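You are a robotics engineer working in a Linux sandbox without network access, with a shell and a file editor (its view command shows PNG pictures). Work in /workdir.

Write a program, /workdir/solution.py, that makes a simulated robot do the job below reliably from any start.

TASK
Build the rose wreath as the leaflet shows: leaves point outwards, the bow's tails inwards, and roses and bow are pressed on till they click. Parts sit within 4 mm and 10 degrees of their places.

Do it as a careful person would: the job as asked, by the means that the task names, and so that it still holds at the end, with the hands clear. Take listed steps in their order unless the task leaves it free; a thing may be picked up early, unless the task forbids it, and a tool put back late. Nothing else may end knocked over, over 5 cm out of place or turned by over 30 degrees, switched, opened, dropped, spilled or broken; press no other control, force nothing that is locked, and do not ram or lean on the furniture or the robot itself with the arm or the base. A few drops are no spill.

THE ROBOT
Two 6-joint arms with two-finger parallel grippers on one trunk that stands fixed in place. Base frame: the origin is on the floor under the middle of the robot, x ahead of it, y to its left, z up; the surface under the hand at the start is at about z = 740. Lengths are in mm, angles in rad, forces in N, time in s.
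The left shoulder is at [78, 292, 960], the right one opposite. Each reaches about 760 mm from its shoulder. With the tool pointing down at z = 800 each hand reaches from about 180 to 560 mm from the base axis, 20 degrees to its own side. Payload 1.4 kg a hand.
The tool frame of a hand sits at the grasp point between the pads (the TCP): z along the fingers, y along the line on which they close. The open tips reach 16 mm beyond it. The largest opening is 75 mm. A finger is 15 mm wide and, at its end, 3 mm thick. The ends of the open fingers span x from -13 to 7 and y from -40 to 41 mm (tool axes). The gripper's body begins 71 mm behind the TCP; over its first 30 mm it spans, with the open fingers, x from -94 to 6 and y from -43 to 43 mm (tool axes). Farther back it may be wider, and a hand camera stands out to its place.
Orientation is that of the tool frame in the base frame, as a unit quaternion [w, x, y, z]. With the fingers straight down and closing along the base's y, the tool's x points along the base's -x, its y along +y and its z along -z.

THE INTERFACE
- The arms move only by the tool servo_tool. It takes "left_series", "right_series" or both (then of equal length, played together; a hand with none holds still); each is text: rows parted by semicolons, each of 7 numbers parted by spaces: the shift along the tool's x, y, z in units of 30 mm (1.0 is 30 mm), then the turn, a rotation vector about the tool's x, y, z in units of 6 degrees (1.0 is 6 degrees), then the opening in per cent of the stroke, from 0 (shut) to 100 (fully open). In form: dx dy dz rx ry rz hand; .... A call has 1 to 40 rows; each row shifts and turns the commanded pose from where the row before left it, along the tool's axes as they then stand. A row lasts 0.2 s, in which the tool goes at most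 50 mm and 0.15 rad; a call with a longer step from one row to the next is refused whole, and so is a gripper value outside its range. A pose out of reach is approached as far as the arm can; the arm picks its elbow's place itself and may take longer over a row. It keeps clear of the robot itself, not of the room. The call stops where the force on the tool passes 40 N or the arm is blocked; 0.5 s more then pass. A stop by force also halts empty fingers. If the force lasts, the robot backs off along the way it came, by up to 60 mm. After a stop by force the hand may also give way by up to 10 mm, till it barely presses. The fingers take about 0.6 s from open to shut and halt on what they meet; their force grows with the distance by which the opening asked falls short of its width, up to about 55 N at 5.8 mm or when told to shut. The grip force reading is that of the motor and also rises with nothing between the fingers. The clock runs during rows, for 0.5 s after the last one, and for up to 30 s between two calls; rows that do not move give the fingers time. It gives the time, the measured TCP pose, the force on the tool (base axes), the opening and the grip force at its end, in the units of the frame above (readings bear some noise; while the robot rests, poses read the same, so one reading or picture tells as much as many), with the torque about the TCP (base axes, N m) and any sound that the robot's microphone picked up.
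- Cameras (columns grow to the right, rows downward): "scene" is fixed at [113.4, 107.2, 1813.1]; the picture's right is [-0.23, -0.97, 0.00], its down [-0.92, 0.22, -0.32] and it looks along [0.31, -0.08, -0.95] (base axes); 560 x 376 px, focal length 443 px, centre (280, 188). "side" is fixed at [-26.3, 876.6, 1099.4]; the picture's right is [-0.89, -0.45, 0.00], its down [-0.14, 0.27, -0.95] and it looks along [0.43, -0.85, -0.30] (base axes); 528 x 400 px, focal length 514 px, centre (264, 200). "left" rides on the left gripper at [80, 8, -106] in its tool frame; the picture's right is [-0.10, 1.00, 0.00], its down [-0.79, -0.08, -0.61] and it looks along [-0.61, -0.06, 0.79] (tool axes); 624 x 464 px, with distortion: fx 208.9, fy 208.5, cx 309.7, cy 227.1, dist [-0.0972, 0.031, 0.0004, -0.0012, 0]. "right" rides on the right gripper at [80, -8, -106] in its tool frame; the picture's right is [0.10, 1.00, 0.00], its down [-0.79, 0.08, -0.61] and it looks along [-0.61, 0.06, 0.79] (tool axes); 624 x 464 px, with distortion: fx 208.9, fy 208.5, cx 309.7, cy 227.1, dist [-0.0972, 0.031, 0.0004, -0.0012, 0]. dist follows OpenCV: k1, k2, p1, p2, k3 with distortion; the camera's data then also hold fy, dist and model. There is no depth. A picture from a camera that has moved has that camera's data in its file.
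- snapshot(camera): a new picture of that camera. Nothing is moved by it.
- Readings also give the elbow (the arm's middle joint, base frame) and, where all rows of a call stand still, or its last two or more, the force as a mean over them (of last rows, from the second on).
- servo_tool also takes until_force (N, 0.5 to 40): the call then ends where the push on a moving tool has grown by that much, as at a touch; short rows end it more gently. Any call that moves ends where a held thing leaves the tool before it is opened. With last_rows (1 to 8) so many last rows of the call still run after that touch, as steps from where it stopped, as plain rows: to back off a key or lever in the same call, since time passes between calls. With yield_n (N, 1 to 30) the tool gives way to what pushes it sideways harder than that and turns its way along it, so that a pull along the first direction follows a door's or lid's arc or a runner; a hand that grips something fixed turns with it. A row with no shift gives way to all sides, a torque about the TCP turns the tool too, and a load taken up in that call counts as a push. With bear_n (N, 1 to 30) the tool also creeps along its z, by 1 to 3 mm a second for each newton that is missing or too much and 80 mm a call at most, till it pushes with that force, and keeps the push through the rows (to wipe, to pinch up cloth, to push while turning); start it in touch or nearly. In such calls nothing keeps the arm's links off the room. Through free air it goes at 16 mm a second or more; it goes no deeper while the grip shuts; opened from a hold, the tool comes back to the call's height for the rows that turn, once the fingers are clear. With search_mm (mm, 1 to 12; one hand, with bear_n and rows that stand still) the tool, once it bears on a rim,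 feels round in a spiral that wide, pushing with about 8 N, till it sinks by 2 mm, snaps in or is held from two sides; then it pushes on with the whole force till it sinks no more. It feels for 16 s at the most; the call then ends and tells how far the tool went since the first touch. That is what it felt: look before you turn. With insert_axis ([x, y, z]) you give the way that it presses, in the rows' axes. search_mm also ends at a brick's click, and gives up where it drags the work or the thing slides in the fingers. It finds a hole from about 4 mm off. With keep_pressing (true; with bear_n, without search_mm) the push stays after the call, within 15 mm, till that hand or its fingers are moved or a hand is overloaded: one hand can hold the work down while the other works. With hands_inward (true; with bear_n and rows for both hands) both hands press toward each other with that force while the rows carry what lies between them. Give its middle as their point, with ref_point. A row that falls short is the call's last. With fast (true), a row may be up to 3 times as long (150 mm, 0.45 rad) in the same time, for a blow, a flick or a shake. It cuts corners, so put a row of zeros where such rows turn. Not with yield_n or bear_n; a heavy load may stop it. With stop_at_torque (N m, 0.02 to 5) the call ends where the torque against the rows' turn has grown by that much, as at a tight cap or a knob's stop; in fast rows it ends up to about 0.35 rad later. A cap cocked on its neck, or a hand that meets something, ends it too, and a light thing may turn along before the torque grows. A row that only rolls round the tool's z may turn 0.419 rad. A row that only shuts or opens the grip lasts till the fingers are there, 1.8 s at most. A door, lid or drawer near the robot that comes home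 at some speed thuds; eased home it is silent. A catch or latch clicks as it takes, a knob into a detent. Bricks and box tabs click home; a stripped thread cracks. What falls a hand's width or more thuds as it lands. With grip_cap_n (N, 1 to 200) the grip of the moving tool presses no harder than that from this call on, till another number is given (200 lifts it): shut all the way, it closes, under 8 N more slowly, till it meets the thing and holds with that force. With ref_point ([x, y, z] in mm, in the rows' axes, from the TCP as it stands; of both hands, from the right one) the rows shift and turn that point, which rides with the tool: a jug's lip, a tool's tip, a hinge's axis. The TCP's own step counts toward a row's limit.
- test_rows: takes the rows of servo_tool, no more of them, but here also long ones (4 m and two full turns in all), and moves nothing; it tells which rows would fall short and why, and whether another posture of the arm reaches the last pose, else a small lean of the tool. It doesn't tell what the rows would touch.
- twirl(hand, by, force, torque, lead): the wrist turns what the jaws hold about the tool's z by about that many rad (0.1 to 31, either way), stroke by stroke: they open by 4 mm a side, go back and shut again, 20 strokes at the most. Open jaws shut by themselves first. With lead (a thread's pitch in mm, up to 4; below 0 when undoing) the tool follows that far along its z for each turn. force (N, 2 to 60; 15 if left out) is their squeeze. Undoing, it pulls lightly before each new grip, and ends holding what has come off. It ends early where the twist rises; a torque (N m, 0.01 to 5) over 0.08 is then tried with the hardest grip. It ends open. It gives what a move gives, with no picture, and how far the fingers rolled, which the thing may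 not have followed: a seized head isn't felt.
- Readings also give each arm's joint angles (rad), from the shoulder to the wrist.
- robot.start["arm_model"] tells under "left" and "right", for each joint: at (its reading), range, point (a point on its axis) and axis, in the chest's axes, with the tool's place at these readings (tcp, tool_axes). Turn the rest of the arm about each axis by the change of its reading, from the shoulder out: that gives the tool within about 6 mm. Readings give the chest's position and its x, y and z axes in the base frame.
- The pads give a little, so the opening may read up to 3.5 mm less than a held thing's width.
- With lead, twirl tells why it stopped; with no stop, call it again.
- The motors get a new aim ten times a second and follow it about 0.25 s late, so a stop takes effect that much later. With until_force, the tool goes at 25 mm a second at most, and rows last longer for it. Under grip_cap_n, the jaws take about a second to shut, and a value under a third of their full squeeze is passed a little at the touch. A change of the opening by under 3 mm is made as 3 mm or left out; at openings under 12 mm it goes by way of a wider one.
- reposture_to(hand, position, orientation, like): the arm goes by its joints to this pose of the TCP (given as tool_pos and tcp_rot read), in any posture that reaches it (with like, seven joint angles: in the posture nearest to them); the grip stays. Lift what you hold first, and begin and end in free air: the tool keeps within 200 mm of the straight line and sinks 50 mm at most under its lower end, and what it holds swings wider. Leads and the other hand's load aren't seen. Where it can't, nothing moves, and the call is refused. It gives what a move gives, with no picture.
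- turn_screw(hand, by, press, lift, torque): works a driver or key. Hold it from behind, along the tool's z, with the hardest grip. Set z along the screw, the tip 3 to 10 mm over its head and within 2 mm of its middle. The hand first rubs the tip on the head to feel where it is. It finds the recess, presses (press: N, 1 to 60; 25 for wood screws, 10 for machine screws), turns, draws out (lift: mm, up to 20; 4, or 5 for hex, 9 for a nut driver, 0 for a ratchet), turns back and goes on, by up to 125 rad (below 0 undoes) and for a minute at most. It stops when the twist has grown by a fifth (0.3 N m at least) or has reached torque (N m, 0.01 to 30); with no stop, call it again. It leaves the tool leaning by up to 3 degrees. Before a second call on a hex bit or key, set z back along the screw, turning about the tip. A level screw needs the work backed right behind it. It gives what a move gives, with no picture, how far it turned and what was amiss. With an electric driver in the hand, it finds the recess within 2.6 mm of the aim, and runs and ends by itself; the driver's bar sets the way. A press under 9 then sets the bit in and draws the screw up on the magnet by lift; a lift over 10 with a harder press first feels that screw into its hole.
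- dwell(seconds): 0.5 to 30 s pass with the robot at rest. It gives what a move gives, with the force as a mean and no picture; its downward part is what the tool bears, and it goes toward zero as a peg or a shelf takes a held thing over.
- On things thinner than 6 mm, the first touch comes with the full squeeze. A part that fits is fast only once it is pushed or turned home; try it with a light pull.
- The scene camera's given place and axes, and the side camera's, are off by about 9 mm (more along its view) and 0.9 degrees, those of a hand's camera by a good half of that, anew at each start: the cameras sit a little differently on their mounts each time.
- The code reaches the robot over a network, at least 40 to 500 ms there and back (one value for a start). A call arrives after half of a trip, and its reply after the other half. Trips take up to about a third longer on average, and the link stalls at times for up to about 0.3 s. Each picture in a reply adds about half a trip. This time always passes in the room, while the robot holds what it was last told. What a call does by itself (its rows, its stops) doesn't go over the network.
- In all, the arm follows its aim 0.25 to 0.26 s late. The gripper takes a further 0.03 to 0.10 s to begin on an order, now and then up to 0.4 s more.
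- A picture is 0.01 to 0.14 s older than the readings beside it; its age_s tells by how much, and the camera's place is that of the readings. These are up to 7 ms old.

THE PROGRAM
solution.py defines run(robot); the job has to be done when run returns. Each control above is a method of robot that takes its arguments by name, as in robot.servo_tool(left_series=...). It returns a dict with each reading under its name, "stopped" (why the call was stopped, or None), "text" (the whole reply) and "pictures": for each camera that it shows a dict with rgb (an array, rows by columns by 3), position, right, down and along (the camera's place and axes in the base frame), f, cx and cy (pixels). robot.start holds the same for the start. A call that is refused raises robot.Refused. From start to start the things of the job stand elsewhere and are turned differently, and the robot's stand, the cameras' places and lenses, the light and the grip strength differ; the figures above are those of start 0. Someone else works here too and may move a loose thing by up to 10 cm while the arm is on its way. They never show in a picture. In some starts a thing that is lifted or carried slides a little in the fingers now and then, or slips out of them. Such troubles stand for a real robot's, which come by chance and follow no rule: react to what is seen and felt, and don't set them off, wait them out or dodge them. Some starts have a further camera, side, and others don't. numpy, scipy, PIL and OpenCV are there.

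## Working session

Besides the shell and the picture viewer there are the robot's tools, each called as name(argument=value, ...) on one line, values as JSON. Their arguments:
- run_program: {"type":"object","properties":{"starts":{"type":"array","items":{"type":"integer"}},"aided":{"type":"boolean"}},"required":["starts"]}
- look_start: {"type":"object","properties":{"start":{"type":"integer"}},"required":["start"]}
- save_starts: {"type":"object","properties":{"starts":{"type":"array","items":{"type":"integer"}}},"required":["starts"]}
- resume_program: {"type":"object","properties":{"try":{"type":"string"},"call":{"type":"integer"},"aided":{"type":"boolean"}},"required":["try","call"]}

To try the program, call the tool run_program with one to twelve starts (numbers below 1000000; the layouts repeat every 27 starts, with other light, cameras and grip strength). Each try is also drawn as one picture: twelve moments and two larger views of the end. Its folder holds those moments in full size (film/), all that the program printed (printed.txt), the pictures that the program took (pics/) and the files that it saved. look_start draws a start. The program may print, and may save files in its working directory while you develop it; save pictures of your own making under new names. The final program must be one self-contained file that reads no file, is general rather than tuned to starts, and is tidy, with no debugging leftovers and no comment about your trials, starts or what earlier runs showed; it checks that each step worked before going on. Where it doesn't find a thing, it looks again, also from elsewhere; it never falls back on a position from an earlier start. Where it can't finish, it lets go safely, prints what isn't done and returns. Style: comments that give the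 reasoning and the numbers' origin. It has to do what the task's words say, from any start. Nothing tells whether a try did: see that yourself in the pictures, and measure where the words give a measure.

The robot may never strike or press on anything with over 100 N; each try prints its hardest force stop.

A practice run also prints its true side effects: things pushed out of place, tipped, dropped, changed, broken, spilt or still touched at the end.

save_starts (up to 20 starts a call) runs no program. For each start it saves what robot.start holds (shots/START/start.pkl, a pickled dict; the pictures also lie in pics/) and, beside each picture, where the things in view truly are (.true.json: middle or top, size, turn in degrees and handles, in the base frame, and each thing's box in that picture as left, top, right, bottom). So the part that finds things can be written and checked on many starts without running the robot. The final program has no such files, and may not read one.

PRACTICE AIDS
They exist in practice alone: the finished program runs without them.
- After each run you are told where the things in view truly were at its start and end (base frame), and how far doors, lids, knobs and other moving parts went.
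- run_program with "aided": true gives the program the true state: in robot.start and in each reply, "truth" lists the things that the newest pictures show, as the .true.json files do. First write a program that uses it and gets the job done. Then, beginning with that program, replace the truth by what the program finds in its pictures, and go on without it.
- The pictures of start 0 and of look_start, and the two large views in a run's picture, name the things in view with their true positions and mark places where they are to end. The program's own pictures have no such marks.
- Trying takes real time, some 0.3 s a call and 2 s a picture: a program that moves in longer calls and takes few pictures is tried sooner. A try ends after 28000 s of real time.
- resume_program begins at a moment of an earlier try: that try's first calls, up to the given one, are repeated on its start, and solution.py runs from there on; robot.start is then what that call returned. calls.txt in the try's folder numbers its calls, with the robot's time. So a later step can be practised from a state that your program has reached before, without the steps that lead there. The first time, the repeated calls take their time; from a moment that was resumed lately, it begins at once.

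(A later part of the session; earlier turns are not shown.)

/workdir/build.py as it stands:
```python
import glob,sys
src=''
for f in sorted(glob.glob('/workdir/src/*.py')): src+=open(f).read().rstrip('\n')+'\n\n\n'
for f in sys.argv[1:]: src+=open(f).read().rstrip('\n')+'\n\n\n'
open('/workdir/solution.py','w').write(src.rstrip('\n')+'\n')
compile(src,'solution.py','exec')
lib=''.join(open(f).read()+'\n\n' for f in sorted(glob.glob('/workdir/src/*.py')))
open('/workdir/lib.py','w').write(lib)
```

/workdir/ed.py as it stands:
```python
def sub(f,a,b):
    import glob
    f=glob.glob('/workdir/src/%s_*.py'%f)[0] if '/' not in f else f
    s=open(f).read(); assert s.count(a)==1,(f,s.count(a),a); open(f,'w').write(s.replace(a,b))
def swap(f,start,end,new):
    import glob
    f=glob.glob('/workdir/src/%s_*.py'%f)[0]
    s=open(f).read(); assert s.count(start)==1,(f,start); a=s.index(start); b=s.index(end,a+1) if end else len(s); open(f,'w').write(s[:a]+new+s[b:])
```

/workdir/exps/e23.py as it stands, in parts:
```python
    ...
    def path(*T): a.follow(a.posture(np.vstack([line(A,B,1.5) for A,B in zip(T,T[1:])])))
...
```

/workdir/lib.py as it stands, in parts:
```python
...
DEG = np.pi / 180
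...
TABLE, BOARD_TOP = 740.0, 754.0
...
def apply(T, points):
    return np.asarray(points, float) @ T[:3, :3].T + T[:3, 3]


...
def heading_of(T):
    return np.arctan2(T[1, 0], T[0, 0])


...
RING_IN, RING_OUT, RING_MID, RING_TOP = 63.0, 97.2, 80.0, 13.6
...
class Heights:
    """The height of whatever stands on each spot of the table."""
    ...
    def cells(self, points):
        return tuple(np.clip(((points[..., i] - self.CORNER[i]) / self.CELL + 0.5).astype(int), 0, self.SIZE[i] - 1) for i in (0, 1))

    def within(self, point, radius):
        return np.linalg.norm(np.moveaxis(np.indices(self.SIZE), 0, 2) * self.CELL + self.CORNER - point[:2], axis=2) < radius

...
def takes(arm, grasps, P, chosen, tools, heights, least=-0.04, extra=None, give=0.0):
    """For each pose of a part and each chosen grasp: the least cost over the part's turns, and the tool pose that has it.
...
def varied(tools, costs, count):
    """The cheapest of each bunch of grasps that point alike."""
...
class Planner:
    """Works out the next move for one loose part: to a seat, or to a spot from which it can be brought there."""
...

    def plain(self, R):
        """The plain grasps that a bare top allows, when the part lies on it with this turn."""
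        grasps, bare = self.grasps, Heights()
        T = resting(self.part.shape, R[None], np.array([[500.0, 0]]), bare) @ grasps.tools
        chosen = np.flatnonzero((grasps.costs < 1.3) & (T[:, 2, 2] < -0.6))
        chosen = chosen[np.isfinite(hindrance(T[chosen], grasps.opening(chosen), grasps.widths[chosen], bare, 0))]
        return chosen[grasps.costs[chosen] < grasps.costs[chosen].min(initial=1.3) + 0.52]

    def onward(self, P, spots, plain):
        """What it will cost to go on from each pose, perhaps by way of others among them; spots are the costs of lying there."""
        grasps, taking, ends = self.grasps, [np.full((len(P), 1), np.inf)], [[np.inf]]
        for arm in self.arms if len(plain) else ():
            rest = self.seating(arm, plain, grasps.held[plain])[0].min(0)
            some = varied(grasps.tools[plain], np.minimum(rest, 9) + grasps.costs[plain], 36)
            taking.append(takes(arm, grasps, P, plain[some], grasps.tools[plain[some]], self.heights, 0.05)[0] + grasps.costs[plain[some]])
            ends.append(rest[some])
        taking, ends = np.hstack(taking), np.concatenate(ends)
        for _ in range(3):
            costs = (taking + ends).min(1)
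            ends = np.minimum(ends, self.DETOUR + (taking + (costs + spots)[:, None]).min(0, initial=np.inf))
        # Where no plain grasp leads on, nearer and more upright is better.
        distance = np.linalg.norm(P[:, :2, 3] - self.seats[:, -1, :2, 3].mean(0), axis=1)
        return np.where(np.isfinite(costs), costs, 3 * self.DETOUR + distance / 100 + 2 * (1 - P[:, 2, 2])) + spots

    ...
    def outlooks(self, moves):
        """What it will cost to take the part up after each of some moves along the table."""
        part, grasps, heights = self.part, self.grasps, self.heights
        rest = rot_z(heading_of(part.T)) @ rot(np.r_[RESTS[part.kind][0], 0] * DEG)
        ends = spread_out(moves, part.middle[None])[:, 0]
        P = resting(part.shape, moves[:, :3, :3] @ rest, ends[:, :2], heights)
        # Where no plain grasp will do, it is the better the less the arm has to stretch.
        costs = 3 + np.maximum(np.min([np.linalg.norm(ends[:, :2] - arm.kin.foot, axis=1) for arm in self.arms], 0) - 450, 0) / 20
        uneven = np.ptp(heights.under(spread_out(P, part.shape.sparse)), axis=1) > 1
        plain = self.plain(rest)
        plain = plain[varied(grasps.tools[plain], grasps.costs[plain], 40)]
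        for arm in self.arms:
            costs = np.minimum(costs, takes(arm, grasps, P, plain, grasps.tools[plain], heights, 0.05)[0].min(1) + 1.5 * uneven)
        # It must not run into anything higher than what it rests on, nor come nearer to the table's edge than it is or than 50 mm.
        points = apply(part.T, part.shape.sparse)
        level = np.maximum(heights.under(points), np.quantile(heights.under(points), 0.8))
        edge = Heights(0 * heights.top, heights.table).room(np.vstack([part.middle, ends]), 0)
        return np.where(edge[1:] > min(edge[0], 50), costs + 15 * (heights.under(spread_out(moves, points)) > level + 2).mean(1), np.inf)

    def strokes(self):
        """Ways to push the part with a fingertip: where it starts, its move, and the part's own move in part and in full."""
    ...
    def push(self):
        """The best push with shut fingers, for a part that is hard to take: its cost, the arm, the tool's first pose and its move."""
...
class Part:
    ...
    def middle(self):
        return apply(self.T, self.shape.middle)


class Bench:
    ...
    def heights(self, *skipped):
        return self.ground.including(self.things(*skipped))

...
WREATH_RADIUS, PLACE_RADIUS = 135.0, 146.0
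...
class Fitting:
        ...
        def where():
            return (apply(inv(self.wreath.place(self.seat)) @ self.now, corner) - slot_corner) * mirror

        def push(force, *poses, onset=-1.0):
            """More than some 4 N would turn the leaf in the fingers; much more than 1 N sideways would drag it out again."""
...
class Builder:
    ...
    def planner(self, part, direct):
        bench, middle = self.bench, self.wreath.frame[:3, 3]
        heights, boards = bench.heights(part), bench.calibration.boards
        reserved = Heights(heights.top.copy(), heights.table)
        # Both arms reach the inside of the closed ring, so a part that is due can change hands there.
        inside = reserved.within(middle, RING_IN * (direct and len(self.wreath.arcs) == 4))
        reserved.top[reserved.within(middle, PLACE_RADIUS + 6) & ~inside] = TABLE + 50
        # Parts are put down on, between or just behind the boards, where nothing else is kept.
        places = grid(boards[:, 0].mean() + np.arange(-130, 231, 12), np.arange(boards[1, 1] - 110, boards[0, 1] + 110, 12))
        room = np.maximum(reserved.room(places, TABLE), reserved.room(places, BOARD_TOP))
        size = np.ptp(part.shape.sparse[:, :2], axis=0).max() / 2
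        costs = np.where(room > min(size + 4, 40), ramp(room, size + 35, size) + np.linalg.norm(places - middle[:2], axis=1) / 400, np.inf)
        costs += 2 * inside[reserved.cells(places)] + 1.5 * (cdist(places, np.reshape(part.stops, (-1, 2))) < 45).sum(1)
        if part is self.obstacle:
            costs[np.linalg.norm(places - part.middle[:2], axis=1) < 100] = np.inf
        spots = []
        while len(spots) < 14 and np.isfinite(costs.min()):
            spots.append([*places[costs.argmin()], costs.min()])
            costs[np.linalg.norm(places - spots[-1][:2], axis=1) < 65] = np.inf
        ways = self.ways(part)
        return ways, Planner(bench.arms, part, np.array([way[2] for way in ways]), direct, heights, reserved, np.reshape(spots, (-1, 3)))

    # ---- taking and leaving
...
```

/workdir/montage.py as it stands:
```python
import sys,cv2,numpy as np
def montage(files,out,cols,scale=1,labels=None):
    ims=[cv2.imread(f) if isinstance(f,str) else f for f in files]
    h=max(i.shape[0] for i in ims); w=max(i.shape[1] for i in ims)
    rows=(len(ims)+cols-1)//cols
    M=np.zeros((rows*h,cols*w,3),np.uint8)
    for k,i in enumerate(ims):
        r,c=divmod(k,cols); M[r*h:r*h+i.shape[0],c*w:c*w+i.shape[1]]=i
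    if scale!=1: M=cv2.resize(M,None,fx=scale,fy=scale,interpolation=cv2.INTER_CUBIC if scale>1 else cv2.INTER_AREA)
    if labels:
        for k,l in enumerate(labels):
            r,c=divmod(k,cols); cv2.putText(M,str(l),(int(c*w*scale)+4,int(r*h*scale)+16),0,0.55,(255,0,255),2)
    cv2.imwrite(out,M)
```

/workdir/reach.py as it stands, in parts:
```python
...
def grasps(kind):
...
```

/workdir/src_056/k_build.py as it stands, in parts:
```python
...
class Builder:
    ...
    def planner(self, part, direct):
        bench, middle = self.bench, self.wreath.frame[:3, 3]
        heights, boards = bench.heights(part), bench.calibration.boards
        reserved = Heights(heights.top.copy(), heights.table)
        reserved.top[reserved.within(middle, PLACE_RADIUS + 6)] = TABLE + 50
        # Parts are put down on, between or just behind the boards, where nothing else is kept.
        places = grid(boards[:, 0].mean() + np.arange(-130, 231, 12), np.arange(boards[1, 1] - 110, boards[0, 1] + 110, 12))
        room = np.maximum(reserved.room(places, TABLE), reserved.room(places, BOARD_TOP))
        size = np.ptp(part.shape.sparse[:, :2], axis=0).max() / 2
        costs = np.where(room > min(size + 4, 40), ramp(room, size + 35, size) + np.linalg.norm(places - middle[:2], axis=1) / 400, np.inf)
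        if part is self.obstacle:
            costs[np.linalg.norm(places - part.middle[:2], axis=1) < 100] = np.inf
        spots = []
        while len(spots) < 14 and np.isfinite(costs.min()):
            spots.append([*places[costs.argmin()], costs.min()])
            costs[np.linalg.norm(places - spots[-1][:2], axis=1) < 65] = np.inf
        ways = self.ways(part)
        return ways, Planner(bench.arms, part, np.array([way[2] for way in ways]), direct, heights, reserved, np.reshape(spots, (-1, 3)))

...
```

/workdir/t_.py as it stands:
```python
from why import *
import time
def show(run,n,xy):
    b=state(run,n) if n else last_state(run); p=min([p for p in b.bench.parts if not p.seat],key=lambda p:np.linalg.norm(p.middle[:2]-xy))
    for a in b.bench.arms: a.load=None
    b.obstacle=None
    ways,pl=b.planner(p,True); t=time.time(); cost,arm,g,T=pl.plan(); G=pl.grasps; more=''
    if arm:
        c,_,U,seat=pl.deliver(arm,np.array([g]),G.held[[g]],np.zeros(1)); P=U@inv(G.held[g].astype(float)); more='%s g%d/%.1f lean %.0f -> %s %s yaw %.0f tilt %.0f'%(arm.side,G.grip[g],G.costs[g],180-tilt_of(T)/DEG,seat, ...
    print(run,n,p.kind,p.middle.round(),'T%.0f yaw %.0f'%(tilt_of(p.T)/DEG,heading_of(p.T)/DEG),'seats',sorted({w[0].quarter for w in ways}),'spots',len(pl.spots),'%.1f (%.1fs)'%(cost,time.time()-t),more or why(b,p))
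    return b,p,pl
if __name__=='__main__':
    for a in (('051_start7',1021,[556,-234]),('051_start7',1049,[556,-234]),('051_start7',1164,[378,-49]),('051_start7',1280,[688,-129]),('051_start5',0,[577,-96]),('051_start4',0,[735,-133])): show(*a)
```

```bash
cd /workdir && export OMP_NUM_THREADS=1; cat > tmp/e.py <<'E'
from ed import *
sub('g','''        # Where no plain grasp leads on, nearer and more upright is better.
''','''        # Where no plain grasp leads on, nearer and more upright is better; a leaf is righted best if it points away.
''')
sub('g','2 * (1 - P[:, 2, 2])) + spots','(1 - P[:, 2, 2]) * (4 - 3 * P[:, 0, 0])) + spots')
sub('k','''        # Both arms reach the inside of the closed ring, so a part that is due can change hands there.
        inside = reserved.within(middle, RING_IN * (direct and len(self.wreath.arcs) == 4))
        reserved.top[reserved.within(middle, PLACE_RADIUS + 6) & ~inside] = TABLE + 50
''','''        reserved.top[reserved.within(middle, PLACE_RADIUS + 6)] = TABLE + 50
''')
sub('k','''        costs += 2 * inside[reserved.cells(places)] + 1.5 * (cdist(places, np.reshape(part.stops, (-1, 2))) < 45).sum(1)
''','')
sub('k','''        ways = self.ways(part)
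        return ways, Planner(bench.arms, part, np.array([way[2] for way in ways]), direct, heights, reserved, np.reshape(spots, (-1, 3)))
''','''        if direct and len(self.wreath.arcs) == 4:  # both arms reach the inside of the ring, so a part can change hands there
            reserved = Heights(np.where(reserved.within(middle, RING_IN), heights.top, reserved.top), heights.table)
            spots.append([*middle[:2], 1.2])
        spots, ways = np.reshape(spots, (-1, 3)), self.ways(part)
        spots[:, 2] += 1.5 * (cdist(spots[:, :2], np.reshape(part.stops, (-1, 2))) < 45).sum(1)  # lest it goes round in circles
        return ways, Planner(bench.arms, part, np.array([way[2] for way in ways]), direct, heights, reserved, spots)
''')
E
python3 -c "import sys; sys.path.insert(0,'.'); exec(open('tmp/e.py').read())" && python3 build.py exps/dev.py exps/x.py; cat > tmp/t6.py <<'E'
from t_ import *
show('056_start4',1084,[466,227])
sys.path.insert(0,'tmp'); from t5 import dry
for tilt in ((61,1),(-61,1),(0,-167)):
  for xy in ([450,-420],[590,-60]):
    for yaw in range(120,260,40) if tilt[0] else (0,90,180,270): print(tilt,xy,yaw,dry('051_start5','leaf',tilt,yaw,np.array(xy)),flush=True)
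for tilt in ((0,64),(0,180)):
  for xy in ([450,-420],[590,-60]):
    for yaw in (0,90,180) if tilt[1]<100 else (0,): print(tilt,xy,yaw,dry('051_start5','orange',tilt,yaw,np.array(xy)),flush=True)
E
time python3 -c "import sys; sys.path.insert(0,'.'); exec(open('tmp/t6.py').read())"
```

```text
056_start4 1084 leaf [466. 228. 756.] T34 yaw -0 seats [0] spots 15 5.5 (0.4s) left g0/0.2 lean 19 -> None [424. -32. 750.] yaw -60 tilt 34
(61, 1) [450, -420] 120  r4/2.0>T34(555,132) l0/0.2 seat
(61, 1) [450, -420] 160  r4/2.0>T34(555,132) l0/0.2 seat
(61, 1) [450, -420] 200  r2/2.6>T61(367,38) r4/2.0>T34(555,132) l0/0.2 seat
(61, 1) [450, -420] 240  r4/2.0>T34(447,324) l0/0.2 seat
(61, 1) [590, -60] 120  r4/2.6>T34(555,132) l0/0.2 seat
(61, 1) [590, -60] 160  r4/2.0>T61(368,38) l4/2.0>T34(315,240) l0/0.2 seat
(61, 1) [590, -60] 200  r4/2.0>T61(368,38) l4/2.0>T34(315,240) l0/0.2 seat
(61, 1) [590, -60] 240  r4/2.0>T61(368,38) l4/2.0>T34(315,240) l0/0.2 seat
(-61, 1) [450, -420] 120  r2/2.6>T61(368,38) r3/2.0>T34(315,240) l0/0.2 seat
(-61, 1) [450, -420] 160  r3/2.0>T34(315,240) l0/0.2 seat
(-61, 1) [450, -420] 200  r3/2.0>T34(315,240) l0/0.2 seat
(-61, 1) [450, -420] 240  r3/2.2>T34(315,240) l0/0.2 seat
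(-61, 1) [590, -60] 120  r3/6.0>T61(368,38) l3/2.0>T34(447,324) l0/0.2 seat
(-61, 1) [590, -60] 160  l3/2.2>T61(367,38) r3/2.0>T34(315,240) l0/0.2 seat
(-61, 1) [590, -60] 200  r3/2.0>T61(368,38) l3/2.0>T34(447,324) l0/0.2 seat
(-61, 1) [590, -60] 240  l3/4.0>T34(555,132) l0/0.2 seat
(0, -167) [450, -420] 0  none
(0, -167) [450, -420] 90  r2/2.6>T61(411,-227) r4/2.0>T34(555,132) l0/0.2 seat
(0, -167) [450, -420] 180  r1/1.6>T34(411,-227) r0/0.2 seat
(0, -167) [450, -420] 270  r2/2.6>T61(411,-227) r3/2.0>T34(315,240) l0/0.2 seat
(0, -167) [590, -60] 0  l2/6.3>T61(447,324) l4/2.0>T34(555,132) l0/0.2 seat
(0, -167) [590, -60] 90  l1/3.8>T34(447,324) l0/0.2 seat
(0, -167) [590, -60] 180  l1/3.8>T34(447,324) l0/0.2 seat
(0, -167) [590, -60] 270  l2/4.6>T61(447,324) l3/2.0>T34(447,324) l0/0.2 seat
(0, 64) [450, -420] 0  r0/0.1 seat
(0, 64) [450, -420] 90  r0/0.0 seat
(0, 64) [450, -420] 180  r0/0.0 seat
(0, 64) [590, -60] 0  r0/0.1>T64(367,38) l0/0.1 seat
(0, 64) [590, -60] 90  l0/0.6 seat
(0, 64) [590, -60] 180  r0/0.0 seat
(0, 180) [450, -420] 0  r0/0.6>T82(411,-227) r0/0.1 seat
(0, 180) [590, -60] 0  l0/0.6>T82(567,96) r0/0.1 seat
real	0m47.107s
user	0m45.350s
sys	0m1.716s
```

```bash
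cd /workdir && export OMP_NUM_THREADS=1; cat > tmp/e.py <<'E'
from ed import *
sub('k','''if direct and len(self.wreath.arcs) == 4:  # both arms reach the inside of the ring, so a part can change hands there''','''# Both arms reach the inside of the ring, so an upright part can change hands there.
        if direct and len(self.wreath.arcs) == 4 and part.T[2, 2] > 0.7:''')
sub('g','''    def plain(self, R):
        """The plain grasps that a bare top allows, when the part lies on it with this turn."""''','''    def plain(self, R, margin=0.52):
        """The grasps that a bare top allows, when the part lies on it with this turn, and that cost little more than the best."""''')
sub('g','initial=1.3) + 0.52]','initial=1.3) + margin]')
sub('g','''        plain = self.plain(rest)
        plain = plain[varied(grasps.tools[plain], grasps.costs[plain], 40)]
''','''        plain = self.plain(rest, 1.3)
        plain = plain[varied(grasps.tools[plain], grasps.costs[plain], 120)]
''')
sub('g','''takes(arm, grasps, P, plain, grasps.tools[plain], heights, 0.05)[0].min(1) + 1.5 * uneven)''','''(takes(arm, grasps, P, plain, grasps.tools[plain], heights, 0.02)[0] + grasps.costs[plain]).min(1) + 1.5 * uneven)''')
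E
python3 -c "import sys; sys.path.insert(0,'.'); exec(open('tmp/e.py').read())" && python3 build.py exps/dev.py exps/x.py; cat > tmp/t6.py <<'E'
from t_ import *
for n,xy in ((206,[677,262]),(257,[698,202]),(284,[714,192]),(435,[714,192]),(468,[716,173])):
    b,p,pl=show('056_start13',n,xy); t=time.time()
    o,arm,T,mv=pl.push(); print('   push %.1f'%o, apply(T,[0,0,16]).round(), mv.round(), '%.1fs'%(time.time()-t))
    st=list(pl.strokes()); starts,moves,*stages=(np.array(c) for c in zip(*st)); ol=np.mean([pl.outlooks(s) for s in stages],0)
    for i in np.argsort(ol)[:4]: print('      best outlook %.1f'%ol[i],starts[i].round(),moves[i].round(),'turn %.0f'%(heading_of(stages[1][i])/DEG))
E
time python3 -c "import sys; sys.path.insert(0,'.'); exec(open('tmp/t6.py').read())"
```

```text
056_start13 206 plain [680. 241. 761.] T18 yaw -11 seats [1, 3] spots 14 inf (0.2s) l g3 15/0/2 5.6
   push 6.3 [677. 315. 744.] [ 37. -53.   0.] 1.6s
      best outlook 3.3 [717. 264. 742.] [-63. -14.   0.] turn 22
      best outlook 3.4 [702. 198. 742.] [-61.  22.   0.] turn -37
      best outlook 3.5 [716. 251. 742.] [-59. -28.   0.] turn -12
      best outlook 3.6 [717. 246. 742.] [-65.   7.   0.] turn 16
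056_start13 257 plain [699. 202. 752.] T0 yaw 3 seats [1, 3] spots 14 inf (0.2s) l g0 7/0/0 ; l g2 66/0/0 ; l g3 26/0/0 ; l g4 107/0/2 4.8
   push 8.8 [707. 273. 747.] [-26. -23.   0.] 0.8s
      best outlook 5.2 [707. 273. 742.] [-26. -23.   0.] turn 15
      best outlook 5.2 [708. 272. 742.] [-26. -24.   0.] turn 15
      best outlook 5.3 [701. 279. 742.] [-23. -26.   0.] turn 14
      best outlook 5.4 [709. 268. 742.] [-34.  -6.   0.] turn 19
056_start13 284 plain [706. 192. 752.] T0 yaw -6 seats [1, 3] spots 14 inf (0.1s) l g2 20/0/0 ; l g3 39/0/0 ; l g4 59/0/0 
   push 15.3 [701. 264. 744.] [  8. -34.   0.] 1.2s
      best outlook 5.2 [731. 249. 742.] [-45.   2.   0.] turn 25
      best outlook 5.3 [729. 254. 742.] [-45.  -1.   0.] turn 25
      best outlook 6.1 [727. 259. 742.] [-55. -35.   0.] turn 32
      best outlook 6.1 [725. 262. 742.] [-55. -35.   0.] turn 32
056_start13 435 plain [714. 192. 750.] T0 yaw -15 seats [2] spots 14 inf (0.1s) l g1 1/0/0 ; l g3 47/0/0 ; l g4 17/0/0 
   push 10.8 [694. 236. 744.] [40. 38.  0.] 0.7s
      best outlook 5.4 [707. 123. 742.] [-37.  53.   0.] turn -33
      best outlook 5.6 [686. 120. 742.] [-38.  53.   0.] turn -35
      best outlook 6.6 [716. 129. 742.] [-40.  51.   0.] turn -32
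      best outlook 6.7 [719. 132. 742.] [-43.  49.   0.] turn -33
056_start13 468 plain [717. 173. 751.] T0 yaw -24 seats [2] spots 14 inf (0.1s) l g1 2/0/0 ; l g3 59/0/0 
   push 5.8 [704. 220. 744.] [63. 15.  0.] 0.6s
      best outlook 3.7 [704. 220. 742.] [63. 15.  0.] turn -35
      best outlook 4.2 [703. 226. 742.] [65. -6.  0.] turn -39
      best outlook 4.7 [696. 105. 742.] [-24.  60.   0.] turn -31
      best outlook 4.7 [725. 238. 742.] [ 57. -32.   0.] turn -37
real	0m9.482s
user	0m8.386s
sys	0m1.088s
```

```bash
cd /workdir && cp -r src src_057
```

```text
(no output)
```

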